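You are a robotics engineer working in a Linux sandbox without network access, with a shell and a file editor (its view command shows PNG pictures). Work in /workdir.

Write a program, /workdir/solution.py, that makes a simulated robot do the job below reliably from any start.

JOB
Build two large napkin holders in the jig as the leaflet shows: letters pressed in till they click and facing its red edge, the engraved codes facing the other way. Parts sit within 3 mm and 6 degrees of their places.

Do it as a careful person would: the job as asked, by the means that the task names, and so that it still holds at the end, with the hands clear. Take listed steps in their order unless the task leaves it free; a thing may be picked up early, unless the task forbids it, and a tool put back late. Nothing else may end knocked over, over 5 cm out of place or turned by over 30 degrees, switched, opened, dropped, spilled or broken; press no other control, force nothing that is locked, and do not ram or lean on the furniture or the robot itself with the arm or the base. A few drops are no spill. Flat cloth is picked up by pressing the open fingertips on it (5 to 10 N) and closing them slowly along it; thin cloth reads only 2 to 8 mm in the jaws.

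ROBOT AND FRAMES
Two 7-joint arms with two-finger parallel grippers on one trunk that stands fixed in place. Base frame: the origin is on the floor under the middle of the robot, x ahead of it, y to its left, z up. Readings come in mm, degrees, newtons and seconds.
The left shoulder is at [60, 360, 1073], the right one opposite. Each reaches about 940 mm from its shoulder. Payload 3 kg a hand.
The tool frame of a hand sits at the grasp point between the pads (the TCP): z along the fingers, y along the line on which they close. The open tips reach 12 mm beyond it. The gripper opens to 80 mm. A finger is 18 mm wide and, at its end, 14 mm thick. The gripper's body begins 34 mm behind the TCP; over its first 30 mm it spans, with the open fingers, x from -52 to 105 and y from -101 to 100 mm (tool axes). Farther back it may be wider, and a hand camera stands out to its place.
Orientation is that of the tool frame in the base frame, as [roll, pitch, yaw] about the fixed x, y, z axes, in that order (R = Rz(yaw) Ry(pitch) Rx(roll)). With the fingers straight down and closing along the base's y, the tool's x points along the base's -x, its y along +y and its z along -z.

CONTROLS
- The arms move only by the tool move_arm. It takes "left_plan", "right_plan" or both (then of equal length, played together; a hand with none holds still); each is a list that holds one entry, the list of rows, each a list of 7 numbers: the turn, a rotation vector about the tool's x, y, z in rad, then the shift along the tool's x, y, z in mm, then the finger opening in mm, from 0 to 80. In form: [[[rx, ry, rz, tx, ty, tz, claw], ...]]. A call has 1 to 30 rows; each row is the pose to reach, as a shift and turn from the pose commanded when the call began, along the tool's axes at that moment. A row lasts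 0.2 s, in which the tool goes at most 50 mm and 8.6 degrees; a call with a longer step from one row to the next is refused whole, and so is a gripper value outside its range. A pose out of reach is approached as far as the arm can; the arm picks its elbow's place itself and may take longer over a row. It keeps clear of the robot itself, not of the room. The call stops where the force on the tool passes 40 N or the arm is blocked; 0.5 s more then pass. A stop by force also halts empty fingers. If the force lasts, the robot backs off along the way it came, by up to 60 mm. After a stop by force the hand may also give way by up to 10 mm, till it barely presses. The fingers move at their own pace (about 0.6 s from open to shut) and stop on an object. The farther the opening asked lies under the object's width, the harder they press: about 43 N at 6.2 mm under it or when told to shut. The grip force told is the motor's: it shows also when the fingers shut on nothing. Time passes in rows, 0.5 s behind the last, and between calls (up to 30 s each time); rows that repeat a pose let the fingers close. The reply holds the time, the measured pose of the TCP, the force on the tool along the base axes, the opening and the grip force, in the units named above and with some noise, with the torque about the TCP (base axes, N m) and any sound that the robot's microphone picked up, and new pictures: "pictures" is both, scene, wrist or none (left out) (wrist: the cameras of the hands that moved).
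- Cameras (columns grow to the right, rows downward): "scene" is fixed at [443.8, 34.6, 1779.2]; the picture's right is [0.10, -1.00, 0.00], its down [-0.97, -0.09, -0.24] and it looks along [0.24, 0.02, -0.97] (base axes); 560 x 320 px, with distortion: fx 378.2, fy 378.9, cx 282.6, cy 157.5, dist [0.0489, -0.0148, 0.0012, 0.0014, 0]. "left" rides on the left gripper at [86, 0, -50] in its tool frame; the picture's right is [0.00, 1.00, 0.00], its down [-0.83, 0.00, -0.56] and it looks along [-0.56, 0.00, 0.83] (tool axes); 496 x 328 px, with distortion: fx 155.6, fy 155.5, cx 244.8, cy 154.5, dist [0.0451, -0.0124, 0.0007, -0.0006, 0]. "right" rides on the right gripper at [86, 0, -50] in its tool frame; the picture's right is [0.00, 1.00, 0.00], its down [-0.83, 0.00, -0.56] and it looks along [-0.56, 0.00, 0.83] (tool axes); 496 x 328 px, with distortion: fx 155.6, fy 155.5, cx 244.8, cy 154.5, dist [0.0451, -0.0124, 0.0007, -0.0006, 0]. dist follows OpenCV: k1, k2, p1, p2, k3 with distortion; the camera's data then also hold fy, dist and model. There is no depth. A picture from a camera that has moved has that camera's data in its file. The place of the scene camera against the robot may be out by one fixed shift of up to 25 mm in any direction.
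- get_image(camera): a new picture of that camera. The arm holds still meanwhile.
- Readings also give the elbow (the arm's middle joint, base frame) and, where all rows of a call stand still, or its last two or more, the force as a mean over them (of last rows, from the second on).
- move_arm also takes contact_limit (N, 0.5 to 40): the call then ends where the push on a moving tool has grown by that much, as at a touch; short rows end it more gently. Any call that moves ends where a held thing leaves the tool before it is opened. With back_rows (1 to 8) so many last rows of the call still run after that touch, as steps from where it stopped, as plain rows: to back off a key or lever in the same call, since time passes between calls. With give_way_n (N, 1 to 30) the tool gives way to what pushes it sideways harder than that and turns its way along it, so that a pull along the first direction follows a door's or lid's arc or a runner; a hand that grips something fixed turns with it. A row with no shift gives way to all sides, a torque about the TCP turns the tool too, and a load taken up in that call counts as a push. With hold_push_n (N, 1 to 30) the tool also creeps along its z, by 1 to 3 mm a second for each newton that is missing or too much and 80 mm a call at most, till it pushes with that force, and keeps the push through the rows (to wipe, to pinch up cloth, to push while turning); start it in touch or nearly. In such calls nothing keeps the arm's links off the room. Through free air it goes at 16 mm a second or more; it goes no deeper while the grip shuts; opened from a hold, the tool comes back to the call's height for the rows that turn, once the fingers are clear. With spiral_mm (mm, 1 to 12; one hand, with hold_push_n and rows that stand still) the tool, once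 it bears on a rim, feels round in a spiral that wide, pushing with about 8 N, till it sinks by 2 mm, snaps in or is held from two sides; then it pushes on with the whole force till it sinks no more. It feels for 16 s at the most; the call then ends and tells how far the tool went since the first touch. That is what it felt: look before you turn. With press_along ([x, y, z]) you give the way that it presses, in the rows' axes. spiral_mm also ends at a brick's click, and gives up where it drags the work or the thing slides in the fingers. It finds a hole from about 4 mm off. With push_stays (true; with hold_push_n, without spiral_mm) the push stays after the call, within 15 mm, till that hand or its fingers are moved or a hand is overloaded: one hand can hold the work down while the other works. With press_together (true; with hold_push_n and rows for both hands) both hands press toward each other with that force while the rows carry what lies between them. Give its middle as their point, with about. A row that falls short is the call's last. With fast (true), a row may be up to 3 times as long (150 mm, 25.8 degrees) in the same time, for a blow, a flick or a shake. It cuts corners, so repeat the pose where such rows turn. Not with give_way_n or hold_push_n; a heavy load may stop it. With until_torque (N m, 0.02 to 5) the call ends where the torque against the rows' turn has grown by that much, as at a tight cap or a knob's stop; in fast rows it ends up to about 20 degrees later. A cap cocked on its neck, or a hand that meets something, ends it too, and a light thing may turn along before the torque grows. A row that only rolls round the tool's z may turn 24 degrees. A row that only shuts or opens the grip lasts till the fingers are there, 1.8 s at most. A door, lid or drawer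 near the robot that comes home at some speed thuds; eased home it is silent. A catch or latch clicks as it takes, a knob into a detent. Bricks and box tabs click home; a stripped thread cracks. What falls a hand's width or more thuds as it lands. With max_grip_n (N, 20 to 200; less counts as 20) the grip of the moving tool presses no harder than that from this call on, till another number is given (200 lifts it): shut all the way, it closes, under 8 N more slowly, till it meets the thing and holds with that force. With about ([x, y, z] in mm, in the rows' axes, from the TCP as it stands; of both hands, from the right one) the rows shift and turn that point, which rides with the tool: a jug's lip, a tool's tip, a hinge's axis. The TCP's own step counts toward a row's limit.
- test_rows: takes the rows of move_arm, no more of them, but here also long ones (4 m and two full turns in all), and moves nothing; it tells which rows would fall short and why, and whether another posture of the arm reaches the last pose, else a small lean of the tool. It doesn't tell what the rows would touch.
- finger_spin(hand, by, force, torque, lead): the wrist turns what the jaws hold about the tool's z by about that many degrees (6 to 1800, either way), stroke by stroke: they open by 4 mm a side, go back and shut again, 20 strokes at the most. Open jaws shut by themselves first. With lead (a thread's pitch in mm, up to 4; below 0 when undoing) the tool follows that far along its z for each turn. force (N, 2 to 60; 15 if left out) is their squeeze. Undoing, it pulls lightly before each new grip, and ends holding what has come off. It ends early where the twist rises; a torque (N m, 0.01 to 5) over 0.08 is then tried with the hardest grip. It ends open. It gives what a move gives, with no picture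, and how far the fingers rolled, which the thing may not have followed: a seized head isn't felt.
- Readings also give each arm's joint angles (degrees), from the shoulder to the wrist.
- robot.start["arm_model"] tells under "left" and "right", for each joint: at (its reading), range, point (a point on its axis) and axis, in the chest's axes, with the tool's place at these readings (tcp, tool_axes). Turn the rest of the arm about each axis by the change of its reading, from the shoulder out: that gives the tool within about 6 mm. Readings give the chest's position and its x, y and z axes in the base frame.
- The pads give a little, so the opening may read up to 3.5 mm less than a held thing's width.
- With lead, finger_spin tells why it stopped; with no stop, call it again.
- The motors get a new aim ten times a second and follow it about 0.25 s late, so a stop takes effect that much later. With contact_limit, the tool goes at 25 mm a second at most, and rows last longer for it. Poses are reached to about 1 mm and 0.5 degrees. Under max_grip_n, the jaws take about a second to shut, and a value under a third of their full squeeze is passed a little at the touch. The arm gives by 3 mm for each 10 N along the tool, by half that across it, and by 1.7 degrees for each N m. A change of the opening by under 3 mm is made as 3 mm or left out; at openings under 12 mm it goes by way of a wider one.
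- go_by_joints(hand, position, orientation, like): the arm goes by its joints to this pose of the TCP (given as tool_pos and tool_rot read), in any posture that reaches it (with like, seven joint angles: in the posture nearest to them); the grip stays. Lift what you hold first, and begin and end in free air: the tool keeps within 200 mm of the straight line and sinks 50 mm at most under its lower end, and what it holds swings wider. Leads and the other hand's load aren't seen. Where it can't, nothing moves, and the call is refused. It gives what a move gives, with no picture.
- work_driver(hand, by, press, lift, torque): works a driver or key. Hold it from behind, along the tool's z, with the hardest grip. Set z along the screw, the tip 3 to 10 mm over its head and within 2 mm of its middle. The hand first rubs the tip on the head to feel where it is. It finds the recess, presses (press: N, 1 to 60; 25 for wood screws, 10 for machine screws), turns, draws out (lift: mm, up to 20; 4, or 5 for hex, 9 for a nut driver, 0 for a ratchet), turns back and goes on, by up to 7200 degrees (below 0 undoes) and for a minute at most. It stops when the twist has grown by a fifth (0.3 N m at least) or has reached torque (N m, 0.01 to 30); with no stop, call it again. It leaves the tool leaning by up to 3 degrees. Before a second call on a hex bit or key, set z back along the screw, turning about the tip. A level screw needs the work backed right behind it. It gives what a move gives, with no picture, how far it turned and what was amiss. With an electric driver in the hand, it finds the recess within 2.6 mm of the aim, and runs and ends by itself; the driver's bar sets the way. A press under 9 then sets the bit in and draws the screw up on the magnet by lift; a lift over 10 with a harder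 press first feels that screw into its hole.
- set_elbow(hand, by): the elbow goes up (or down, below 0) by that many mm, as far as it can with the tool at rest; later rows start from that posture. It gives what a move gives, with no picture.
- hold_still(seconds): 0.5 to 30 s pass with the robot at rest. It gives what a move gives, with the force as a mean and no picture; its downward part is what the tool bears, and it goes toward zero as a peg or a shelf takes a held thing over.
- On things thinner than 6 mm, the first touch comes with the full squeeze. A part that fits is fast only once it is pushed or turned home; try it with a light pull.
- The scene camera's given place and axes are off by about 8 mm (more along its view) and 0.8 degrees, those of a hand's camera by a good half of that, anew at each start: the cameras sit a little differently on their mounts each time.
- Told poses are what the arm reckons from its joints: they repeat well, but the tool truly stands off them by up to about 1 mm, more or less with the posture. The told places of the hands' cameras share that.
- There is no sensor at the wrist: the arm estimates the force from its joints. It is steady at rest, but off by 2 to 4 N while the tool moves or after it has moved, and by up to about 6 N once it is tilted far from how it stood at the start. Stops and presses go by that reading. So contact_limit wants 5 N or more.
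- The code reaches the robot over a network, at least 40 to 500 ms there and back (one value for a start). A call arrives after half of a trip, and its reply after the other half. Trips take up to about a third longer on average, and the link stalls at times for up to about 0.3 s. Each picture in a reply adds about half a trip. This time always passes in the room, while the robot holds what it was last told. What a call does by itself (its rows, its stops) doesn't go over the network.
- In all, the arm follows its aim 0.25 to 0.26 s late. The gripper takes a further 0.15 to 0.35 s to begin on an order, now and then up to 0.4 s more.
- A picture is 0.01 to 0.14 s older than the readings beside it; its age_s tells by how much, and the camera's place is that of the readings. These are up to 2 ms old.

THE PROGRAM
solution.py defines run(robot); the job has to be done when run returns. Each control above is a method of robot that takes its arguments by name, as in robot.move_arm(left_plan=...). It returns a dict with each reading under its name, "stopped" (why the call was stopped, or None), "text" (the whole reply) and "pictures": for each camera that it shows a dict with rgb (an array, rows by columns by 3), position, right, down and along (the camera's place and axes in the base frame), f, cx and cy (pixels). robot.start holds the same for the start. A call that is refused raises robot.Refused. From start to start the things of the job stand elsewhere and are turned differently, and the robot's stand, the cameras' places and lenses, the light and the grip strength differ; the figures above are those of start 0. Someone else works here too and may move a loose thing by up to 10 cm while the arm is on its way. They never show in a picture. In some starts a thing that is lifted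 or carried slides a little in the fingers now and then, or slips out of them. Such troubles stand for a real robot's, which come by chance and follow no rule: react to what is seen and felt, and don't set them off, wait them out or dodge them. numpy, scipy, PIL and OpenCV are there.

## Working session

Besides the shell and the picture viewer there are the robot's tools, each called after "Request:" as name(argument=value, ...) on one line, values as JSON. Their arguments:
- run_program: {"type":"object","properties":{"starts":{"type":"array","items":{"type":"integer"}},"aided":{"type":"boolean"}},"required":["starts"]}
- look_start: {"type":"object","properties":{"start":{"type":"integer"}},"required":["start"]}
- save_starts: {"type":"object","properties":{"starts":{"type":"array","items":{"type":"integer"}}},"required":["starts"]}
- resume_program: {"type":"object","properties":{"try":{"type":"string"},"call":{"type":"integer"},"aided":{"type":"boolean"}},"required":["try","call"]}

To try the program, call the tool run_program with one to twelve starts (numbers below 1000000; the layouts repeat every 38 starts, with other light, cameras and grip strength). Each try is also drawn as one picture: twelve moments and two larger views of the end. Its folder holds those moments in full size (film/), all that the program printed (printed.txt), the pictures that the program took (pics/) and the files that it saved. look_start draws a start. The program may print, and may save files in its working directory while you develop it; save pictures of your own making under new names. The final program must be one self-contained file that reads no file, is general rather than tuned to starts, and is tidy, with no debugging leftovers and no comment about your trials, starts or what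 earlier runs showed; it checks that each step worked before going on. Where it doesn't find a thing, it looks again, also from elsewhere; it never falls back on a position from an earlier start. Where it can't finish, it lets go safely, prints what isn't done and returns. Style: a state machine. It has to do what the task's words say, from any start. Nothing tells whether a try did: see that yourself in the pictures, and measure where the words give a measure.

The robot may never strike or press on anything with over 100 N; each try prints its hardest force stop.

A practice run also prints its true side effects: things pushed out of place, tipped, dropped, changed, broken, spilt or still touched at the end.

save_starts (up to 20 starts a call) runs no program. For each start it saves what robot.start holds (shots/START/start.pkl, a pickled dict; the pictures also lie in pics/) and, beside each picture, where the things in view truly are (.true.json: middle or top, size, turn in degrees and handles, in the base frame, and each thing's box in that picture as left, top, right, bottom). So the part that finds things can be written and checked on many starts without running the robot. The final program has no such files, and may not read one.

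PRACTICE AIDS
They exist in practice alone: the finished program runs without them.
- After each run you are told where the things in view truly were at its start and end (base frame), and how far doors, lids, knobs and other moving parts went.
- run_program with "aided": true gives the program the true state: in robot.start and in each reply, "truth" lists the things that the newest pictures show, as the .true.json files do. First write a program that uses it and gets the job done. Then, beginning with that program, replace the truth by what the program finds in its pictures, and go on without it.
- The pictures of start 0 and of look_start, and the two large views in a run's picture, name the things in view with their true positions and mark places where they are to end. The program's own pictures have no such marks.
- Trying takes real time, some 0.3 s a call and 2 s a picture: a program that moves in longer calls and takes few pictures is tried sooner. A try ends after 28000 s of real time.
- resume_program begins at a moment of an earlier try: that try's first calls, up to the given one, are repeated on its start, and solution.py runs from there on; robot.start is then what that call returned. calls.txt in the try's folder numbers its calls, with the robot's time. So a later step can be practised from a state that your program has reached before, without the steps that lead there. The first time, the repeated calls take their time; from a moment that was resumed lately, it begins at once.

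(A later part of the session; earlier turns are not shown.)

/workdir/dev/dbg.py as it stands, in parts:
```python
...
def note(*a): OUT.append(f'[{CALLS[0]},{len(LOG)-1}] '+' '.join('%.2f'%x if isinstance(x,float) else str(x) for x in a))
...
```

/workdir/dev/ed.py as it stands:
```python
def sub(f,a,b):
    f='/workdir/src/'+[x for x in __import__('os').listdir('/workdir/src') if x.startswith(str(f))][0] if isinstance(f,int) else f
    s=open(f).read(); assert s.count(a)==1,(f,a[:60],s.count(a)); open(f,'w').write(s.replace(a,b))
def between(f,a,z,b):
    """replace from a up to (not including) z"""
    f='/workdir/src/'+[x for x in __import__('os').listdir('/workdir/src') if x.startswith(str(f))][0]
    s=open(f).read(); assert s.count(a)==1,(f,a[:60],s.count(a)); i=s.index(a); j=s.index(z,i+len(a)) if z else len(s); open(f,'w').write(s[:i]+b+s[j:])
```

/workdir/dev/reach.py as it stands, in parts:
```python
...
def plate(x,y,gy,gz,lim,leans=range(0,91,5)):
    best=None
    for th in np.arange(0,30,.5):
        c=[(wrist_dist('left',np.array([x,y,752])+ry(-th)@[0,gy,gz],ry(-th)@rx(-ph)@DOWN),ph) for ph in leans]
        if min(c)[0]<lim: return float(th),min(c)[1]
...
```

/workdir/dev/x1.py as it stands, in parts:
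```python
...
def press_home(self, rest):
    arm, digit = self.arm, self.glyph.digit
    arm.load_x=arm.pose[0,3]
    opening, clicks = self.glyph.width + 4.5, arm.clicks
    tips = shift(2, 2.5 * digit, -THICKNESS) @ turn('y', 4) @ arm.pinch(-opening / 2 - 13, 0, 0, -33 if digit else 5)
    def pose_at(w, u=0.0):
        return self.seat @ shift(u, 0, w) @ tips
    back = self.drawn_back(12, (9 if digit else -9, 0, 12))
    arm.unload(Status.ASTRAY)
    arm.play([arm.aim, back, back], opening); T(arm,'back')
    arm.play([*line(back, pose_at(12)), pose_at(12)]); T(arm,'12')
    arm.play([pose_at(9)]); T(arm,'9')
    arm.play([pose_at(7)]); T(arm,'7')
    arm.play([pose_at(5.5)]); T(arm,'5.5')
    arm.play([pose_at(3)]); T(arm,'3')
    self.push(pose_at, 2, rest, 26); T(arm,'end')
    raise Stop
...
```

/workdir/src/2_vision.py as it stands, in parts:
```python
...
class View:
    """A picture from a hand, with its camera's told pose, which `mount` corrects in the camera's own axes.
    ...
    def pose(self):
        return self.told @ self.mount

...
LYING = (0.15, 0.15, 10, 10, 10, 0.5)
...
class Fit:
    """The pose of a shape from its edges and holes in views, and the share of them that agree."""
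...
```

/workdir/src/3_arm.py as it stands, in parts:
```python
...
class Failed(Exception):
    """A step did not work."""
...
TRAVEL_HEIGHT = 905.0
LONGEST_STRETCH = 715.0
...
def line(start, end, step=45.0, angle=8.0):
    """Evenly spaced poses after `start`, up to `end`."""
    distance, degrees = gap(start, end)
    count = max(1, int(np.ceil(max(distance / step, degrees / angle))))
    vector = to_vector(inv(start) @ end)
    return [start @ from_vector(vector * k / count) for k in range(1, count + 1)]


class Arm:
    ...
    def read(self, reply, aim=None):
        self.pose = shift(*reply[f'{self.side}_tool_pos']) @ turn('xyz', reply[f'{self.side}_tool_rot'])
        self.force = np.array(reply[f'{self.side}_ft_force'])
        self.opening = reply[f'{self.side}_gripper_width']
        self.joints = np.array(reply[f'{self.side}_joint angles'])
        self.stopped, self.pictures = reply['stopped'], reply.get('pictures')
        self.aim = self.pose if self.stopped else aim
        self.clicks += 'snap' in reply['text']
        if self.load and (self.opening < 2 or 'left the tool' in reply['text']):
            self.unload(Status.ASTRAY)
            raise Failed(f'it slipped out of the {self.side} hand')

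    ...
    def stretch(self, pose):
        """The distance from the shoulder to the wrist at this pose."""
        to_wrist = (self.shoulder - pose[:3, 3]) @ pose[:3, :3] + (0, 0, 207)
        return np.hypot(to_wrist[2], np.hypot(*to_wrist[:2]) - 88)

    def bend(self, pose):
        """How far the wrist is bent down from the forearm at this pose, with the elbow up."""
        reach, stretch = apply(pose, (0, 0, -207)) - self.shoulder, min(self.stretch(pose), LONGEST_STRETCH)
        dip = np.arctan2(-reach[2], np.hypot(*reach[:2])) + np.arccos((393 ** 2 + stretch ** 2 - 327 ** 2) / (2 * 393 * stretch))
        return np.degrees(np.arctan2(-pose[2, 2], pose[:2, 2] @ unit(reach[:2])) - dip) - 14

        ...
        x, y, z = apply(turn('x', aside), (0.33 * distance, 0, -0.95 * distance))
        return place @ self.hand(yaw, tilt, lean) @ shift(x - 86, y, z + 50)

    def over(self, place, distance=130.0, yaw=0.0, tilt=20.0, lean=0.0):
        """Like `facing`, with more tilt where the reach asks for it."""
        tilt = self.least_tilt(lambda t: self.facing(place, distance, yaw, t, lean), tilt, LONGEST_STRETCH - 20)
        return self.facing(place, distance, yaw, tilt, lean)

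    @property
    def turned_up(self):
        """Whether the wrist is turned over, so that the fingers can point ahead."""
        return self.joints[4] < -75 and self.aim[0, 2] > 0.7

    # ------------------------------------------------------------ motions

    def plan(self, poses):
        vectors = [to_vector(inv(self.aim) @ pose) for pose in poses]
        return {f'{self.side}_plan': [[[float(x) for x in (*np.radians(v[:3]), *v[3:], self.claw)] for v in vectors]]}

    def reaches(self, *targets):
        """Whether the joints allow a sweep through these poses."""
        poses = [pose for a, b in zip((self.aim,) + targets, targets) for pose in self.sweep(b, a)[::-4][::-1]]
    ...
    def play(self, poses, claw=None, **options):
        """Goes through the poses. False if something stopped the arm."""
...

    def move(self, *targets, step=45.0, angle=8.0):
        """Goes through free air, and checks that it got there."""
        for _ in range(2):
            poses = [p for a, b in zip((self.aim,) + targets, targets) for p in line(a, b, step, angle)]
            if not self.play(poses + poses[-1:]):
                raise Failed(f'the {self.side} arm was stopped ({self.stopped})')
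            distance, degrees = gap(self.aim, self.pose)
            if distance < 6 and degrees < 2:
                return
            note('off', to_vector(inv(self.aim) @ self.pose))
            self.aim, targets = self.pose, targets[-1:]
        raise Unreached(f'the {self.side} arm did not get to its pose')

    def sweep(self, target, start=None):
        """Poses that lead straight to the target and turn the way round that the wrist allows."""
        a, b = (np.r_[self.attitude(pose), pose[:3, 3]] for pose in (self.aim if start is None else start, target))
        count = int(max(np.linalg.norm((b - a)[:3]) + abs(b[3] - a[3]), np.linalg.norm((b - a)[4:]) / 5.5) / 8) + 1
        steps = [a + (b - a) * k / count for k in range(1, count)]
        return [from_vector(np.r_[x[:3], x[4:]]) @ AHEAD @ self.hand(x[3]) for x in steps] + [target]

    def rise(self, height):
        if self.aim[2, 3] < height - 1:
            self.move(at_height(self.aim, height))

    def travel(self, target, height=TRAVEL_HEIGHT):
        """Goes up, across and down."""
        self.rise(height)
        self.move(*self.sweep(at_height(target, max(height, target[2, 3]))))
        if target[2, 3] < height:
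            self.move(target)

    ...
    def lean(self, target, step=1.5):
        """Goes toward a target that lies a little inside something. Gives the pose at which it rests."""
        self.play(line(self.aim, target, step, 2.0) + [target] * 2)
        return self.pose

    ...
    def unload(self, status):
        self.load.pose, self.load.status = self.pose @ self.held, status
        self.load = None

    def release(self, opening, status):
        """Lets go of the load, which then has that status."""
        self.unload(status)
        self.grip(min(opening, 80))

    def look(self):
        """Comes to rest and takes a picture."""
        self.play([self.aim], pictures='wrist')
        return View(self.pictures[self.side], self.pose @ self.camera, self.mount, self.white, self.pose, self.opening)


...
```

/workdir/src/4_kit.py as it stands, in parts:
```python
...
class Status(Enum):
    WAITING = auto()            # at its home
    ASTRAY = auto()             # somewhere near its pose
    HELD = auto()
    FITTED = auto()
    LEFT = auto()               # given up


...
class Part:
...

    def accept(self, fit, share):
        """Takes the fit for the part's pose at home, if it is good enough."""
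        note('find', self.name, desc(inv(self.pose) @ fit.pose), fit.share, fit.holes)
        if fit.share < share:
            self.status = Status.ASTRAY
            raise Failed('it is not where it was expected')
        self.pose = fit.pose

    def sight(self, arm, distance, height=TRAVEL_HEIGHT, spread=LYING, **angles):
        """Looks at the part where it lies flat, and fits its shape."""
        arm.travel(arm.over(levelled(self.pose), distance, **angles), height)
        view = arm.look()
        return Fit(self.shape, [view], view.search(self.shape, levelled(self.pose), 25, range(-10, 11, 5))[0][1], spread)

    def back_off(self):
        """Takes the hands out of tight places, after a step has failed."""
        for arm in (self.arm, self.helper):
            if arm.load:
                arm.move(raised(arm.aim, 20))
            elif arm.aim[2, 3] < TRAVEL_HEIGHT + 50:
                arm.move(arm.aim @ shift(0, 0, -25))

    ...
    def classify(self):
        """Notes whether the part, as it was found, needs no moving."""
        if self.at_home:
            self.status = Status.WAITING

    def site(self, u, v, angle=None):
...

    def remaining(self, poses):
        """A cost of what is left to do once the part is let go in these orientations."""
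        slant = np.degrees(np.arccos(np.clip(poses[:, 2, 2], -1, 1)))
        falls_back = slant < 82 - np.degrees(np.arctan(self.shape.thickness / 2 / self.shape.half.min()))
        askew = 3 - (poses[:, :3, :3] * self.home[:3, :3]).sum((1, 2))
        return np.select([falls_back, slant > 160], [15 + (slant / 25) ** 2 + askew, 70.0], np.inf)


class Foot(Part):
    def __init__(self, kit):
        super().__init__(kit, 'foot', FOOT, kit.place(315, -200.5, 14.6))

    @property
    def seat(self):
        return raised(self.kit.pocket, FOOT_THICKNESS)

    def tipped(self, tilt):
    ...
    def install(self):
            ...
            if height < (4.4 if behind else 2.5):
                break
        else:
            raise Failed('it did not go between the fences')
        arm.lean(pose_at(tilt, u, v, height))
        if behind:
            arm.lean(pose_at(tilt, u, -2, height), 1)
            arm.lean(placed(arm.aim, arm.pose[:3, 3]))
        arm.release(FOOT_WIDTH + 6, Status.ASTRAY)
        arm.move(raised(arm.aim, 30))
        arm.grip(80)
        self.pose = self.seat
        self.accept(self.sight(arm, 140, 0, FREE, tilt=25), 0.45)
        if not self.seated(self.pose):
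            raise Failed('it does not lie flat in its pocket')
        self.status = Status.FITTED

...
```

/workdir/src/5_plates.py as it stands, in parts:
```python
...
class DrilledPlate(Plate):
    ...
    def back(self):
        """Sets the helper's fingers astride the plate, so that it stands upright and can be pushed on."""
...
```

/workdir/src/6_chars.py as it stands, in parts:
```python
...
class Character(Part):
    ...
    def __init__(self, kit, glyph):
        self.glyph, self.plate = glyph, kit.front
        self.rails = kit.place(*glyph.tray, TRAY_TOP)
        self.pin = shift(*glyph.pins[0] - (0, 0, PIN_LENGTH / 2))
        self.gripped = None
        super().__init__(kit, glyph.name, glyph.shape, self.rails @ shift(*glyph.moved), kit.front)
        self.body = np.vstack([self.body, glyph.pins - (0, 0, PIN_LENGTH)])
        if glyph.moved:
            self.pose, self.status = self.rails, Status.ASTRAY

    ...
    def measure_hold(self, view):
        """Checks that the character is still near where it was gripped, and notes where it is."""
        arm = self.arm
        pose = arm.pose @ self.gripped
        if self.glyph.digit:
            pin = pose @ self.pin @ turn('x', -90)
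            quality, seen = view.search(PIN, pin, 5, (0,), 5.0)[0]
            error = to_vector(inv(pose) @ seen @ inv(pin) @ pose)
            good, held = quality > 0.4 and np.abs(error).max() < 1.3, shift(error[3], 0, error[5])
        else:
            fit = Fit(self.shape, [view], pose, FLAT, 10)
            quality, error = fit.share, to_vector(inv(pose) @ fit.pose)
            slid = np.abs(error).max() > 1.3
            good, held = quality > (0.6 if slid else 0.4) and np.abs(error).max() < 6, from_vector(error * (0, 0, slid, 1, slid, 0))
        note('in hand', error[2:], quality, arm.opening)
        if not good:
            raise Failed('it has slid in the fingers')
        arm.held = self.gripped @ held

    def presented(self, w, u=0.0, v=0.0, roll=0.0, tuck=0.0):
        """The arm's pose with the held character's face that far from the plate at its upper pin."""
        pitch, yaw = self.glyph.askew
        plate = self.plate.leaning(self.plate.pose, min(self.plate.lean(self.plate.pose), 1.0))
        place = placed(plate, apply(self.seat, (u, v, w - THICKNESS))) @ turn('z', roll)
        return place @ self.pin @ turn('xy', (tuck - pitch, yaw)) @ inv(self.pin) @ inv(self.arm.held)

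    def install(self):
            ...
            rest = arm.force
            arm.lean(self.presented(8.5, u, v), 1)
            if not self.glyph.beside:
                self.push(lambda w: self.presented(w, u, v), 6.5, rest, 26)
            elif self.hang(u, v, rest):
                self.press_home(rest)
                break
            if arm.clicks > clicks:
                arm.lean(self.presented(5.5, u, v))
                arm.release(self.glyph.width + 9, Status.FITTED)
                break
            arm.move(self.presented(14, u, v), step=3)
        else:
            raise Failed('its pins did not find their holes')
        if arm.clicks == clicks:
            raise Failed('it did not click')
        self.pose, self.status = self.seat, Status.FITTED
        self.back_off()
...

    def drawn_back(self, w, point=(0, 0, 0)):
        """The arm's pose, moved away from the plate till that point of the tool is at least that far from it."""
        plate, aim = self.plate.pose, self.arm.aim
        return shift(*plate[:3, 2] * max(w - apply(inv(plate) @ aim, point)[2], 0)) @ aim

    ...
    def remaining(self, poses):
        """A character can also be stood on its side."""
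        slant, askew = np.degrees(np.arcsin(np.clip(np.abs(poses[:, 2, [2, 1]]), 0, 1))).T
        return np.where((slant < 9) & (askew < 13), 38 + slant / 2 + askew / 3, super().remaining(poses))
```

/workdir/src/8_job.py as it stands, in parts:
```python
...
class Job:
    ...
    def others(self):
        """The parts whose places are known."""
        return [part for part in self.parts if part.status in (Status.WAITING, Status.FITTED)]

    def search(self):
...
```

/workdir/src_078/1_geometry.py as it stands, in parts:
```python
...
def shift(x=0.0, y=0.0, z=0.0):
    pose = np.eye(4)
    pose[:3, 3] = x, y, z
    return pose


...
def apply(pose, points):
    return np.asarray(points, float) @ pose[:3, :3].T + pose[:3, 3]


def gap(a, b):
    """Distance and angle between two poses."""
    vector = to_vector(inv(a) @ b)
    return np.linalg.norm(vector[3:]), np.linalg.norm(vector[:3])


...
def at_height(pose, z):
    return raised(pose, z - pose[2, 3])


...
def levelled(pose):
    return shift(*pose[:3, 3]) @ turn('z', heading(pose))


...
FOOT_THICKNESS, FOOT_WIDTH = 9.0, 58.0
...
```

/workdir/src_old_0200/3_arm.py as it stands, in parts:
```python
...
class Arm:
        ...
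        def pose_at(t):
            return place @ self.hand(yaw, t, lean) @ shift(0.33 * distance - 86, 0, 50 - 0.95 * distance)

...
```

```bash
cd /workdir && cp -r src src_079 && cat dev/ed.py && cat > /tmp/e.py <<'E'
exec(open('/workdir/dev/ed.py').read())
# arm
sub(3,"        self.stopped, self.pictures = reply['stopped'], reply.get('pictures')\n","        self.reply, self.stopped = reply, reply['stopped']\n")
sub(3,"return View(self.pictures[self.side],","return View(self.reply['pictures'][self.side],")
sub(3,"self.unload(Status.ASTRAY)","self.unload(Status.LOST)")
sub(3,"reach, stretch = apply(pose, (0, 0, -207)) - self.shoulder, min(self.stretch(pose), LONGEST_STRETCH)","reach, stretch = apply(pose, (0, 0, -207)) - self.shoulder, np.clip(self.stretch(pose), 100, LONGEST_STRETCH)")
sub(3,'''    def move(self, *targets, step=45.0, angle=8.0):''','''    def play_with(self, other, poses, others):
        """Goes through the poses while the other arm goes through its own."""
        moved = self.play(poses, **other.plan(others))
        other.read(self.reply, others[-1])
        return moved

    def move(self, *targets, step=45.0, angle=8.0):''')
sub(3,'''    def travel(self, target, height=TRAVEL_HEIGHT):
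        """Goes up, across and down."""
        self.rise(height)
        self.move(*self.sweep(at_height(target, max(height, target[2, 3]))))
''','''    def travel(self, target, height=TRAVEL_HEIGHT, **pace):
        """Goes up, across and down."""
        self.rise(height)
        self.move(*self.sweep(at_height(target, max(height, target[2, 3]))), **pace)
''')
# kit
sub(4,'''    ASTRAY = auto()             # somewhere near its pose
''','''    ASTRAY = auto()             # elsewhere, at its pose
    LOST = auto()               # not seen since it was at its pose
''')
sub(4,'''            self.status = Status.ASTRAY
            raise Failed('it is not where it was expected')''','''            self.status = Status.LOST
            raise Failed('it is not where it was expected')''')
sub(4,"arm.release(FOOT_WIDTH + 6, Status.ASTRAY)","arm.release(FOOT_WIDTH + 6, Status.LOST)")
between(4,"    def sight(self, arm","    def back_off(self):",'''    def sight(self, arm, distance, height=TRAVEL_HEIGHT, spread=LYING, **angles):
        """Looks at the part where it lies flat, and fits its shape."""
        upper = levelled(self.pose @ self.upside)
        arm.travel(arm.over(upper, distance, **angles), height)
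        view = arm.look()
        return Fit(self.shape, [view], view.search(self.shape, upper, 25, range(-10, 11, 5))[0][1] @ self.upside, spread)

''')
sub(4,'''    def accept(self, fit, share):''','''    @property
    def upside(self):
        """From the face's frame to that of the side which lies up at its home, and back."""
        return self.shape.flip if self.home[2, 2] < -0.5 else np.eye(4)

    def accept(self, fit, share):''')
sub(4,'''        if self.at_home:
            self.status = Status.WAITING
''','''        self.home = min(self.homes(), key=lambda home: gap(home, self.pose)[1])
        self.status = Status.WAITING if self.at_home else Status.ASTRAY

    def homes(self):
        """The poses in which the part can wait."""
        return [self.home]
''')
between(4,"    def remaining(self, poses):","class Foot(Part):",'''    def remaining(self, poses):
        """A cost of what is left to do once the part is let go in these orientations."""
        costs = [np.where(poses[:, 2, 2] < -0.94, 85.0, np.inf)]
        for home in self.homes():
            slant = np.degrees(np.arccos(np.clip(poses[:, :3, 2] @ home[:3, 2], -1, 1)))
            falls_back = slant < 82 - np.degrees(np.arctan(self.shape.thickness / 2 / self.shape.half.min()))
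            askew = 3 - (poses[:, :3, :3] * home[:3, :3]).sum((1, 2))
            costs.append(np.where(falls_back, 30 + (slant / 25) ** 2 + askew, np.inf))
        return np.min(costs, 0)


''')
# chars
sub(6,"38 + slant / 2 + askew / 3","53 + slant / 2 + askew / 3")
sub(6,"quality > (0.6 if slid else 0.4)","quality > (0.6 if slid else 0.3)")
sub(6,"""            self.pose, self.status = self.rails, Status.ASTRAY""","""            self.pose, self.status = self.rails, Status.ASTRAY""")
sub(6,"""                arm.lean(self.presented(5.5, u, v))
""","")
between(6,"        arm.unload(Status.ASTRAY)\n","    def drawn_back(",'''        arm.unload(Status.LOST)
        arm.play([arm.aim, *line(arm.aim, back, 3), back, *line(back, pose_at(12)), pose_at(12), pose_at(7), pose_at(5.5)], opening)
        self.push(pose_at, 4, rest, 24)
        for way in (1, -1):
            if arm.clicks == clicks:
                arm.lean(pose_at(9), 3)
                arm.lean(pose_at(3.5), 2)
                arm.lean(pose_at(3.5, way), 1)
                self.push(lambda w: pose_at(w, way), 2, rest, 25)

    def push(self, pose_at, start, rest, limit):
        """Goes toward the plate step by step, till a click or that force, and back.
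        Meanwhile the helper comes forward as far as the push bends it back, which keeps the plate upright."""
        arm, helper, clicks = self.arm, self.helper, self.arm.clicks
        backing, sag, ahead = helper.aim, helper.pose - helper.aim, self.kit.jig[:3, 1]
        trace = []  # note
        for w in np.arange(start, -14, -1.5):
            bent = np.clip((helper.pose - helper.aim - sag)[:3, 3] @ ahead, 0, 5)
            moved = arm.play_with(helper, [pose_at(w)] * 3, [shift(*-bent * ahead) @ backing] * 3)
            trace.append('%.0f' % (rest - arm.force)[0])  # note
            if not moved or arm.clicks > clicks or (rest - arm.force)[0] > limit:
                break
        note('push', *trace, 'w', w, 'click' * (arm.clicks > clicks), arm.stopped or '', 'bent %.1f' % bent)
        if globals().get('PUSHLOOK'): note('pushed', [(t['centre'], t['yaw'], t['tilt']) for t in arm.look().truth if 'drilled' in t['name'] and abs(t['centre'][1] - self.plate.pose[1, 3]) < 30], self.plate.pose[:3, 3].round(1))
        arm.play_with(helper, line(arm.aim, pose_at(5.5), 0.01 + gap(arm.aim, pose_at(5.5))[0] / 5, 90), line(helper.aim, backing, 0.01 + gap(helper.aim, backing)[0] / 5, 90))

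''')
E
python3 /tmp/e.py && grep -n "def line" -A7 src/3_arm.py
```

```text
def sub(f,a,b):
    f='/workdir/src/'+[x for x in __import__('os').listdir('/workdir/src') if x.startswith(str(f))][0] if isinstance(f,int) else f
    s=open(f).read(); assert s.count(a)==1,(f,a[:60],s.count(a)); open(f,'w').write(s.replace(a,b))
def between(f,a,z,b):
    """replace from a up to (not including) z"""
    f='/workdir/src/'+[x for x in __import__('os').listdir('/workdir/src') if x.startswith(str(f))][0]
    s=open(f).read(); assert s.count(a)==1,(f,a[:60],s.count(a)); i=s.index(a); j=s.index(z,i+len(a)) if z else len(s); open(f,'w').write(s[:i]+b+s[j:])
30:def line(start, end, step=45.0, angle=8.0):
31-    """Evenly spaced poses after `start`, up to `end`."""
32-    distance, degrees = gap(start, end)
33-    count = max(1, int(np.ceil(max(distance / step, degrees / angle))))
34-    vector = to_vector(inv(start) @ end)
35-    return [start @ from_vector(vector * k / count) for k in range(1, count + 1)]
36-
37-
```

```bash
cd /workdir; wc -l src/*.py; cat src/1_geometry.py
```

```text
   186 src/1_geometry.py
   265 src/2_vision.py
   316 src/3_arm.py
   304 src/4_kit.py
   322 src/5_plates.py
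   269 src/6_chars.py
   483 src/7_rescue.py
   147 src/8_job.py
  2292 total
"""Builds two napkin holders in the jig, each kit with the arm on its side.

Lengths are in mm and angles in degrees. Poses are 4 x 4 matrices. The frame of a part has u to
the right and v upward as one reads it, and w out of its face, in which the origin lies. The
jig's frame has u to the right, v away from the red edge and w up from the pockets' floor.
"""
from collections import Counter
from contextlib import suppress
from dataclasses import dataclass
from enum import Enum, auto
from functools import lru_cache
from itertools import product

import cv2
import numpy as np
from scipy.ndimage import gaussian_filter1d, map_coordinates
from scipy.optimize import least_squares
from scipy.spatial.distance import cdist
from scipy.spatial.transform import Rotation


# ---------------------------------------------------------------- poses

def shift(x=0.0, y=0.0, z=0.0):
    pose = np.eye(4)
    pose[:3, 3] = x, y, z
    return pose


def turn(axes, degrees):
    pose = np.eye(4)
    pose[:3, :3] = Rotation.from_euler(axes, degrees, degrees=True).as_matrix()
    return pose


def from_vector(vector):
    """The pose of a rotation vector in degrees followed by a shift."""
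    pose = shift(*vector[3:6])
    pose[:3, :3] = cv2.Rodrigues(np.radians(vector[:3]))[0]
    return pose


def to_vector(pose):
    return np.r_[Rotation.from_matrix(pose[:3, :3]).as_rotvec(degrees=True), pose[:3, 3]]


inv = np.linalg.inv
UP = np.array([0.0, 0.0, 1.0])


def apply(pose, points):
    return np.asarray(points, float) @ pose[:3, :3].T + pose[:3, 3]


def gap(a, b):
    """Distance and angle between two poses."""
    vector = to_vector(inv(a) @ b)
    return np.linalg.norm(vector[3:]), np.linalg.norm(vector[:3])


def raised(pose, by):
    return shift(z=by) @ pose


def at_height(pose, z):
    return raised(pose, z - pose[2, 3])


def placed(pose, point):
    return shift(*point - pose[:3, 3]) @ pose


def unit(vector):
    return vector / (np.linalg.norm(vector, axis=-1, keepdims=True) + 1e-12)


def angle_between(a, b):
    return np.degrees(np.arccos(np.clip(unit(a) @ unit(b), -1, 1)))


def aligned(pose, axis, direction):
    """The pose, turned the shortest way till that axis of it has the direction."""
    vector = unit(np.cross(pose[:3, axis], direction)) * angle_between(pose[:3, axis], direction)
    return placed(from_vector(np.r_[vector, 0, 0, 0]) @ pose, pose[:3, 3])


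def heading(pose):
    return np.degrees(np.arctan2(pose[1, 0], pose[0, 0]))


def levelled(pose):
    return shift(*pose[:3, 3]) @ turn('z', heading(pose))


# ---------------------------------------------------------------- the parts

THICKNESS = 5.5                 # plates and characters
PIN_LENGTH = 4.5
FOOT_THICKNESS, FOOT_WIDTH = 9.0, 58.0
SLOT_U, SLOT_V, TAB_WIDTH = 42.0, 22.3, 27.0
PLATE_TOP, SHOULDER, TAB_END = 55.9, -47.4, -55.9
POCKET_U, FENCE_HEIGHT = 95.0, 5.0


def box(u, v, width, height):
    """A rectangle, clockwise."""
    return [(u + a * width / 2, v + b * height / 2) for a, b in ((-1, 1), (1, 1), (1, -1), (-1, -1))]


def oval(u, v, half_width, half_height):
    """An ellipse, counter-clockwise."""
    return [(u + half_width * np.cos(a), v + half_height * np.sin(a)) for a in np.arange(12) * np.pi / 6]


def mirrored(half):
    """A clockwise outline from its right half."""
    return list(half) + [(-u, v) for u, v in reversed(half)]


class Shape:
    """A flat face: bright inside its clockwise outlines and dark inside the others.

    `channel` names the colour that it is bright in. With `bright_walls` its sides have that
    colour too, so that only the edges which face away from a camera tell where it is.
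    """

    def __init__(self, outlines, step, holes=(), margin=4.0, channel='wood', bright_walls=False, thickness=THICKNESS):
        self.outlines = [np.array(outline, float) for outline in outlines]
        self.holes = np.array([(u, v, 0.0) for u, v in holes]).reshape(-1, 3)
        self.half = np.abs(np.vstack(self.outlines)).max(0)
        self.step, self.margin, self.channel, self.bright_walls = step, margin, channel, bright_walls
        self.thickness = thickness
        self.flip = shift(0, 0, -thickness) @ turn('y', 180)        # from the face's frame to the back's, and back
        points, tangents = [], []
        for outline in self.outlines:
            for a, b in zip(outline, np.roll(outline, -1, 0)):
                length = np.linalg.norm(b - a)
                inset = 0.8 if length > 5 else 0.0
                count = max(1, round((length - 2 * inset) / step))
                for t in inset + (np.arange(count) + 0.5) / count * (length - 2 * inset):
                    points.append([*(a + (b - a) * t / length), 0.0])
                    tangents.append([*((b - a) / length), 0.0])
        self.points, self.tangents = np.array(points), np.array(tangents)

    def template(self, scale, angle):
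        """The face as drawn at so many pixels a mm, and the mask of it and its margin."""
        outlines = [o @ turn('z', angle)[:2, :2].T * (scale, -scale) for o in self.outlines]
        half = np.ceil(np.abs(np.vstack(outlines)).max(0) + self.margin * scale).astype(int)
        size = 4 * (2 * half + 1)
        face = np.zeros(size[::-1], np.uint8)
        cv2.fillPoly(face, [np.round(4 * (o + half) + 1.5).astype(np.int32) for o in outlines], 255)
        face = cv2.resize(face, None, fx=0.25, fy=0.25, interpolation=cv2.INTER_AREA)
        mask = np.zeros_like(face)
        hull = cv2.convexHull(np.round(np.vstack(outlines) + half).astype(np.int32))
        cv2.fillPoly(mask, [hull], 1)
        cv2.polylines(mask, [hull], True, 1, max(1, round(2 * self.margin * scale)))
        return face.astype(np.float32) / 255, mask.astype(np.float32)


PLATE_OUTLINE = mirrored([(63, PLATE_TOP), (69, 54.3), (73.4, 49.9), (75, 43.9), (75, SHOULDER),
                          (55.5, SHOULDER), (55.5, TAB_END), (28.5, TAB_END), (28.5, SHOULDER)])
DRILLED = Shape([PLATE_OUTLINE], 3.0, holes=[
    (-35.75, 49.1), (-5.9, 0.25), (1.85, 49.1), (36.8, 0.15), (-26.15, -9.3),
    (-20.15, -32.45), (-8.75, -8.85), (4.2, -31.65), (18.85, -9.3), (24.85, -32.45)])
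ENGRAVED = Shape([PLATE_OUTLINE], 3.0)
SHADED = Shape([PLATE_OUTLINE], 3.0, channel='tint')        # an upright plate before a bright background
FOOT = Shape([box(0, 0, 150, FOOT_WIDTH)] + [
    box(a * SLOT_U, b * SLOT_V, 27.2, 5.6)[::-1] for a in (-1, 1) for b in (-1, 1)], 2.5, thickness=FOOT_THICKNESS)
FENCES = Shape([fence for a in (-1, 1) for b in (-1, 1) for fence in (
    box(a * 63.6, b * 33.5, 23.4, 6.4), box(a * 79.7, b * 24.5, 6.2, 24.6))], 2.5, bright_walls=True)
RED_EDGE = Shape([box(0, 0, 378, 11.6)], 4.0, margin=8.0, channel='red')
PIN = Shape([mirrored([(0.5, 2.25), (1.4, 0.6), (1.4, -2.25)])], 0.6, margin=1.5)
LETTER_K = Shape([[(-17.3, 26.2), (-4.9, 26.2), (-4.9, 7.2), (4.1, 26.2), (17.0, 26.2), (5.4, 2.6),
                   (17.3, -26.3), (4.1, -26.3), (-3.0, -8.0), (-4.9, -11.8), (-4.9, -26.3),
                   (-17.3, -26.3)]], 1.2)
LETTER_N = Shape([[(-19.3, 26.2), (-3.8, 26.2), (5.3, -1.5), (5.3, 26.2), (19.3, 26.2), (19.3, -26.2),
                   (3.8, -26.2), (-5.3, 1.5), (-5.3, -26.2), (-19.3, -26.2)]], 1.2)
DIGIT_5 = Shape([[(-10.0, 13.85), (9.0, 13.85), (9.0, 9.3), (-3.75, 9.3), (-3.75, 3.3), (-1.1, 4.0),
                  (1.8, 4.1), (5.3, 3.4), (8.2, 1.2), (9.8, -1.9), (10.1, -4.9), (9.7, -8.0),
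                  (7.6, -11.3), (4.3, -13.3), (0.3, -13.9), (-4.0, -13.3), (-7.1, -11.6), (-9.2, -8.9),
                  (-9.8, -6.0), (-4.2, -5.9), (-2.6, -8.2), (0.1, -9.3), (2.8, -8.0), (4.2, -4.8),
                  (2.9, -1.6), (0.4, -0.5), (-2.2, -1.2), (-4.1, -2.8), (-10.0, -2.8)]], 1.0)
DIGIT_8 = Shape([mirrored([(1.5, 13.85), (4.15, 13.35), (7.4, 11.45), (9.3, 8.7), (9.65, 5.6), (8.9, 3.05),
                           (7.1, 0.7), (9.2, -1.85), (10.2, -5.45), (9.45, -8.9), (7.4, -11.65),
                           (4.3, -13.35), (1.5, -13.85)]),
                 oval(0, 5.9, 3.55, 3.3), oval(0, -5.2, 3.85, 4.05)], 1.0)
```

```bash
cd /workdir; cat src/3_arm.py
```

```text
# ---------------------------------------------------------------- the arms

class Failed(Exception):
    """A step did not work."""


class Unreached(Failed):
    """The joints did not allow a move."""


AHEAD = turn('z', -90)          # a frame in which v points away from the robot
TRAVEL_HEIGHT = 905.0
LONGEST_STRETCH = 715.0
WRIST_DOWN = np.array((20, 15, 0, 120, 0, 55, -120))            # postures, as joint angles
WRIST_AHEAD = np.array((30, 25, -5, 125, -135, 45, -20))
WRIST_INWARD = np.array((15, 0, 0, 135, 65, 35, 75))
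WRIST_ROUND = np.array((45, 35, -38, 110, -20, 52, 110))
WRIST_LEANING = np.array((10, 20, -5, 115, 45, 55, -115))
SWING = ((0, 0, 0), (65, -35, 35), (50, 0, 55), (30, 0, 72), (0, 0, 75))     # from down to ahead: heading, yaw, tilt
WOBBLE = [shift(*(2.0 * (1 - k / 17) * np.array([np.cos(2.1 * k), np.sin(2.1 * k), (-1) ** k]))) for k in range(18)]


def by_corner(pose, side):
    """The tool's pose that puts a corner of the fingertips, toward the camera (1) or away from it (-1), at `pose`."""
    return pose @ shift(-9 * side, 0, -12)


def line(start, end, step=45.0, angle=8.0):
    """Evenly spaced poses after `start`, up to `end`."""
    distance, degrees = gap(start, end)
    count = max(1, int(np.ceil(max(distance / step, degrees / angle))))
    vector = to_vector(inv(start) @ end)
    return [start @ from_vector(vector * k / count) for k in range(1, count + 1)]


class Arm:
    """One arm. `aim` is the pose last commanded and `pose` the one last measured.
    `load` is the part in the hand and `held` its pose in the tool's frame."""

    def __init__(self, robot, side):
        self.robot, self.side = robot, side
        self.sign = 1 if side == 'left' else -1
        self.chest, self.model = shift(*robot.start['chest position']), robot.start['arm_model'][side]
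        self.shoulder = apply(self.chest, self.model['point'][0])
        self.mount, self.white = np.eye(4), np.ones(3, np.float32)
        self.claw, self.clicks = 80.0, 0
        self.load = self.held = None
        self.staging = (560, self.sign * 220, 1010)
        self.parking = shift(430, self.sign * 370, 1000) @ AHEAD @ self.hand(45)
        self.read(robot.start)
        self.aim = self.pose
        self.camera = inv(self.pose) @ camera_pose(robot.start['pictures'][side])

    def read(self, reply, aim=None):
        self.pose = shift(*reply[f'{self.side}_tool_pos']) @ turn('xyz', reply[f'{self.side}_tool_rot'])
        self.force = np.array(reply[f'{self.side}_ft_force'])
        self.opening = reply[f'{self.side}_gripper_width']
        self.joints = np.array(reply[f'{self.side}_joint angles'])
        self.reply, self.stopped = reply, reply['stopped']
        self.aim = self.pose if self.stopped else aim
        self.clicks += 'snap' in reply['text']
        if self.load and (self.opening < 2 or 'left the tool' in reply['text']):
            self.unload(Status.LOST)
            raise Failed(f'it slipped out of the {self.side} hand')

    # ------------------------------------------------------------ poses

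    def hand(self, yaw=0.0, tilt=0.0, lean=0.0):
        """An orientation in a frame with w up. At zero the fingers point down and close along u,
        with the camera toward v. Yaw turns the camera outward, lean tips the fingers inward and
        tilt tips them toward v."""
        return turn('zyx', (self.sign * yaw, -self.sign * lean, tilt)) @ turn('xz', (180, 90))

    def pinch(self, u, v, depth, tilt):
        """The tool's pose on a face: closing along u, its lowest edge at (u, v) and that deep."""
        return by_corner(shift(u, v, -depth) @ self.hand(0, tilt), 1 if tilt < 0 else -1)

    def attitude(self, pose):
        """How far the fingers are swung from straight down, as a rotation vector, and the yaw."""
        swing = unit(np.array([pose[1, 2], -pose[0, 2], 0])) * np.degrees(np.arccos(np.clip(-pose[2, 2], -1, 1)))
        yaw = self.sign * heading(from_vector(np.r_[-swing, 0, 0, 0]) @ pose)
        return np.r_[swing, (yaw + 55) % 360 - 55]

    def stretch(self, pose):
        """The distance from the shoulder to the wrist at this pose."""
        to_wrist = (self.shoulder - pose[:3, 3]) @ pose[:3, :3] + (0, 0, 207)
        return np.hypot(to_wrist[2], np.hypot(*to_wrist[:2]) - 88)

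    def bend(self, pose):
        """How far the wrist is bent down from the forearm at this pose, with the elbow up."""
        reach, stretch = apply(pose, (0, 0, -207)) - self.shoulder, np.clip(self.stretch(pose), 100, LONGEST_STRETCH)
        dip = np.arctan2(-reach[2], np.hypot(*reach[:2])) + np.arccos((393 ** 2 + stretch ** 2 - 327 ** 2) / (2 * 393 * stretch))
        return np.degrees(np.arctan2(-pose[2, 2], pose[:2, 2] @ unit(reach[:2])) - dip) - 14

    def forward(self, joints):
        """The tool's pose at these joint angles."""
        pose, tool = self.chest, shift(*self.model['tcp'])
        tool[:3, :3] = np.transpose(self.model['tool_axes'])
        for point, axis, angle in zip(np.array(self.model['point']), np.array(self.model['axis']), joints - self.model['at']):
            pose = pose @ shift(*point) @ from_vector(np.r_[axis * angle, 0, 0, 0]) @ shift(*-point)
        return pose @ tool

    def solve_joints(self, pose, posture):
        """The joint angles nearest to the posture that give the pose."""
        low, high = np.transpose(self.model['range']) + ((2,), (-2,))
        return least_squares(lambda q: np.r_[to_vector(inv(pose) @ self.forward(q)) * (3, 3, 3, 1, 1, 1), 0.003 * (q - posture)],
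                             np.clip(posture, low + 1, high - 1), bounds=(low, high), max_nfev=60).x

    def least_tilt(self, pose_at, start=0.0, limit=LONGEST_STRETCH - 10):
        """The smallest tilt from `start` on at which the arm reaches `pose_at(tilt)`."""
        for tilt in np.arange(start, max(start + 5, 70), 0.5):
            if self.stretch(pose_at(tilt)) <= limit:
                return tilt
        raise Failed(f'the {self.side} arm cannot reach that far')

    def facing(self, place, distance, yaw=0.0, tilt=0.0, lean=0.0, aside=0.0):
        """A pose from which the camera sees the place beside the fingers, or by an angle aside of there."""
        x, y, z = apply(turn('x', aside), (0.33 * distance, 0, -0.95 * distance))
        return place @ self.hand(yaw, tilt, lean) @ shift(x - 86, y, z + 50)

    def over(self, place, distance=130.0, yaw=0.0, tilt=20.0, lean=0.0):
        """Like `facing`, with more tilt where the reach asks for it."""
        tilt = self.least_tilt(lambda t: self.facing(place, distance, yaw, t, lean), tilt, LONGEST_STRETCH - 20)
        return self.facing(place, distance, yaw, tilt, lean)

    @property
    def turned_up(self):
        """Whether the wrist is turned over, so that the fingers can point ahead."""
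        return self.joints[4] < -75 and self.aim[0, 2] > 0.7

    # ------------------------------------------------------------ motions

    def plan(self, poses):
        vectors = [to_vector(inv(self.aim) @ pose) for pose in poses]
        return {f'{self.side}_plan': [[[float(x) for x in (*np.radians(v[:3]), *v[3:], self.claw)] for v in vectors]]}

    def reaches(self, *targets):
        """Whether the joints allow a sweep through these poses."""
        poses = [pose for a, b in zip((self.aim,) + targets, targets) for pose in self.sweep(b, a)[::-4][::-1]]
        text = self.robot.test_rows(**self.plan(poses))['text']  # note
        if 'every row is in reach' not in text: note('unreached', len(targets), self.attitude(targets[-1]).round(), extra(text)[:110])
        return 'every row is in reach' in text  # note
        return 'every row is in reach' in self.robot.test_rows(**self.plan(poses))['text']

    def play(self, poses, claw=None, **options):
        """Goes through the poses. False if something stopped the arm."""
        self.claw = self.claw if claw is None else claw
        for k in range(0, len(poses), 20):
            self.read(self.robot.move_arm(**self.plan(poses[k:k + 20]), **options), poses[k:k + 20][-1])
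            if self.stopped:
                return False
        return True

    def play_with(self, other, poses, others):
        """Goes through the poses while the other arm goes through its own."""
        moved = self.play(poses, **other.plan(others))
        other.read(self.reply, others[-1])
        return moved

    def move(self, *targets, step=45.0, angle=8.0):
        """Goes through free air, and checks that it got there."""
        for _ in range(2):
            poses = [p for a, b in zip((self.aim,) + targets, targets) for p in line(a, b, step, angle)]
            if not self.play(poses + poses[-1:]):
                raise Failed(f'the {self.side} arm was stopped ({self.stopped})')
            distance, degrees = gap(self.aim, self.pose)
            if distance < 6 and degrees < 2:
                return
            note('off', to_vector(inv(self.aim) @ self.pose))
            self.aim, targets = self.pose, targets[-1:]
        raise Unreached(f'the {self.side} arm did not get to its pose')

    def sweep(self, target, start=None):
        """Poses that lead straight to the target and turn the way round that the wrist allows."""
        a, b = (np.r_[self.attitude(pose), pose[:3, 3]] for pose in (self.aim if start is None else start, target))
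        count = int(max(np.linalg.norm((b - a)[:3]) + abs(b[3] - a[3]), np.linalg.norm((b - a)[4:]) / 5.5) / 8) + 1
        steps = [a + (b - a) * k / count for k in range(1, count)]
        return [from_vector(np.r_[x[:3], x[4:]]) @ AHEAD @ self.hand(x[3]) for x in steps] + [target]

    def rise(self, height):
        if self.aim[2, 3] < height - 1:
            self.move(at_height(self.aim, height))

    def travel(self, target, height=TRAVEL_HEIGHT, **pace):
        """Goes up, across and down."""
        self.rise(height)
        self.move(*self.sweep(at_height(target, max(height, target[2, 3]))), **pace)
        if target[2, 3] < height:
            self.move(target)

    def by_joints(self, pose, posture):
        """Goes to the pose by the joints, in the posture nearest to that one. False if there is no way."""
        angles = Rotation.from_matrix(pose[:3, :3]).as_euler('xyz', degrees=True)
        try:
            reply = self.robot.go_by_joints(hand=self.side, position=pose[:3, 3].tolist(), orientation=angles.tolist(),
                                            like=self.solve_joints(pose, posture).tolist())
        except self.robot.Refused as e:
            note('refused', desc(pose), e)
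            return False
        self.read(reply, pose)
        note('joints', self.side, self.joints.round(), '%.1f' % self.robot.dt)
        if self.stopped:
            raise Failed(f'the {self.side} arm was stopped ({self.stopped})')
        return True

    def repose(self, point, orientation, posture):
        """Goes to a point in free air, and there by the joints to that orientation and posture."""
        for x, outward, z in ((0, 0, 0), (-20, 30, 20), (20, -30, 30), (0, 60, 50)):
            spot = np.add(point, (x, self.sign * outward, z))
            with suppress(Unreached):
                self.move(placed(self.aim, spot))
            if self.by_joints(placed(orientation, spot), posture):
                return
        raise Failed(f'the {self.side} wrist found no way to turn over')

    def by_steps(self, poses, posture):
        """Turns the wrist through poses at one place to a posture, in steps so short that the fingers stay near it."""
        self.move(*self.sweep(poses[0]))
        postures = np.linspace(self.joints, posture, len(poses))
        if not all(self.by_joints(pose, posture) for pose, posture in zip(poses[1:], postures[1:])):
            self.repose(raised(self.aim, 110)[:3, 3], poses[-1], posture)

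    def swing(self, place, up):
        """Turns the fingers from down to ahead, or back."""
        poses = [place @ turn('z', self.sign * outward) @ self.hand(yaw, tilt) for outward, yaw, tilt in SWING]
        self.by_steps(poses if up else poses[::-1], WRIST_AHEAD if up else WRIST_DOWN - (0, 0, 0, 0, 0, 0, 45))

    def turn_up(self):
        if not self.turned_up:
            self.repose(self.staging, AHEAD @ self.hand(0, 70), WRIST_AHEAD)

    def park(self):
        """Takes the arm out of the way, in its plain posture."""
        if gap(self.aim, self.parking)[0] > 1:
            with suppress(Unreached):
                self.rise(960)
                if self.turned_up:
                    self.move(shift(*self.staging) @ AHEAD @ self.hand(0, 70))
            self.repose(self.staging, self.parking, WRIST_DOWN)
            self.move(self.parking)

    def stand_off(self):
        """Takes the arm so far out that the other can work on its side."""
        far = shift(-130, self.sign * 240, 90) @ self.parking
        if gap(self.aim, far)[0] > 1:
            self.park()
            self.move(far)

    def lean(self, target, step=1.5):
        """Goes toward a target that lies a little inside something. Gives the pose at which it rests."""
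        self.play(line(self.aim, target, step, 2.0) + [target] * 2)
        return self.pose

    def settle(self, target, tolerance=0.35, point=(0, 0, 0)):
        """Brings a point of the tool's frame to rest where the target has it, in fading wobbles, which free
        the joints of their friction. What is left of the error is the arm's sag, and goes into `aim`."""
        for k in range(6):
            self.move(*[target @ wobble for wobble in WOBBLE])
            error = apply(self.pose, point) - apply(target, point)
            if gap(self.pose, target)[1] > 0.7:
                self.aim = self.pose
            elif (np.abs(error) < tolerance).all():
                break
            else:
                self.aim = shift(*error / (k + 1)) @ self.aim

    def touch(self, place, v, tilt):
        """The pose of a level face, at the height at which the shut fingertips feel it."""
        tips = self.pinch(0, v, 0, tilt)
        self.move(raised(place, 3) @ tips)
        for depth in (2.5, 4.5, 6.5):
            felt = at_height(place, (self.lean(raised(place, -depth) @ tips, 1) @ inv(tips))[2, 3])
            note('touch', (felt - place)[2, 3], self.force)
            if (felt - place)[2, 3] > 1.3 - depth:
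                break
        self.move(raised(felt, 8) @ tips)
        return felt

    # ------------------------------------------------------------ the fingers and the camera

    def grip(self, opening, force=200):
        """Opens or shuts the fingers."""
        self.play([self.aim] * 3, opening, max_grip_n=force)

    def seize(self, part, pose, width, slack=0.0):
        """Shuts the fingers on the part at that pose, and checks that they hold something of that width."""
        before = self.claw
        self.grip(0, part.grip_force)
        note('seize', part.name, self.opening, width)
        if not width - 3.5 - slack < self.opening < width + 2 + slack:
            self.grip(min(max(before, width + 8), 80))
            raise Failed(f'the {self.side} hand did not get hold of it')
        self.load, self.held = part, inv(self.pose) @ pose
        part.status = Status.HELD

    def unload(self, status):
        self.load.pose, self.load.status = self.pose @ self.held, status
        self.load = None

    def release(self, opening, status):
        """Lets go of the load, which then has that status."""
        self.unload(status)
        self.grip(min(opening, 80))

    def look(self):
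        """Comes to rest and takes a picture."""
        self.play([self.aim], pictures='wrist')
        return View(self.reply['pictures'][self.side], self.pose @ self.camera, self.mount, self.white, self.pose, self.opening)


def park(arms):
    """Parks the arms, first the one that is most in the other's way."""
    for arm in sorted(arms, key=lambda arm: arm.sign * arm.aim[1, 3] - 300 * arm.turned_up):
        arm.park()
```

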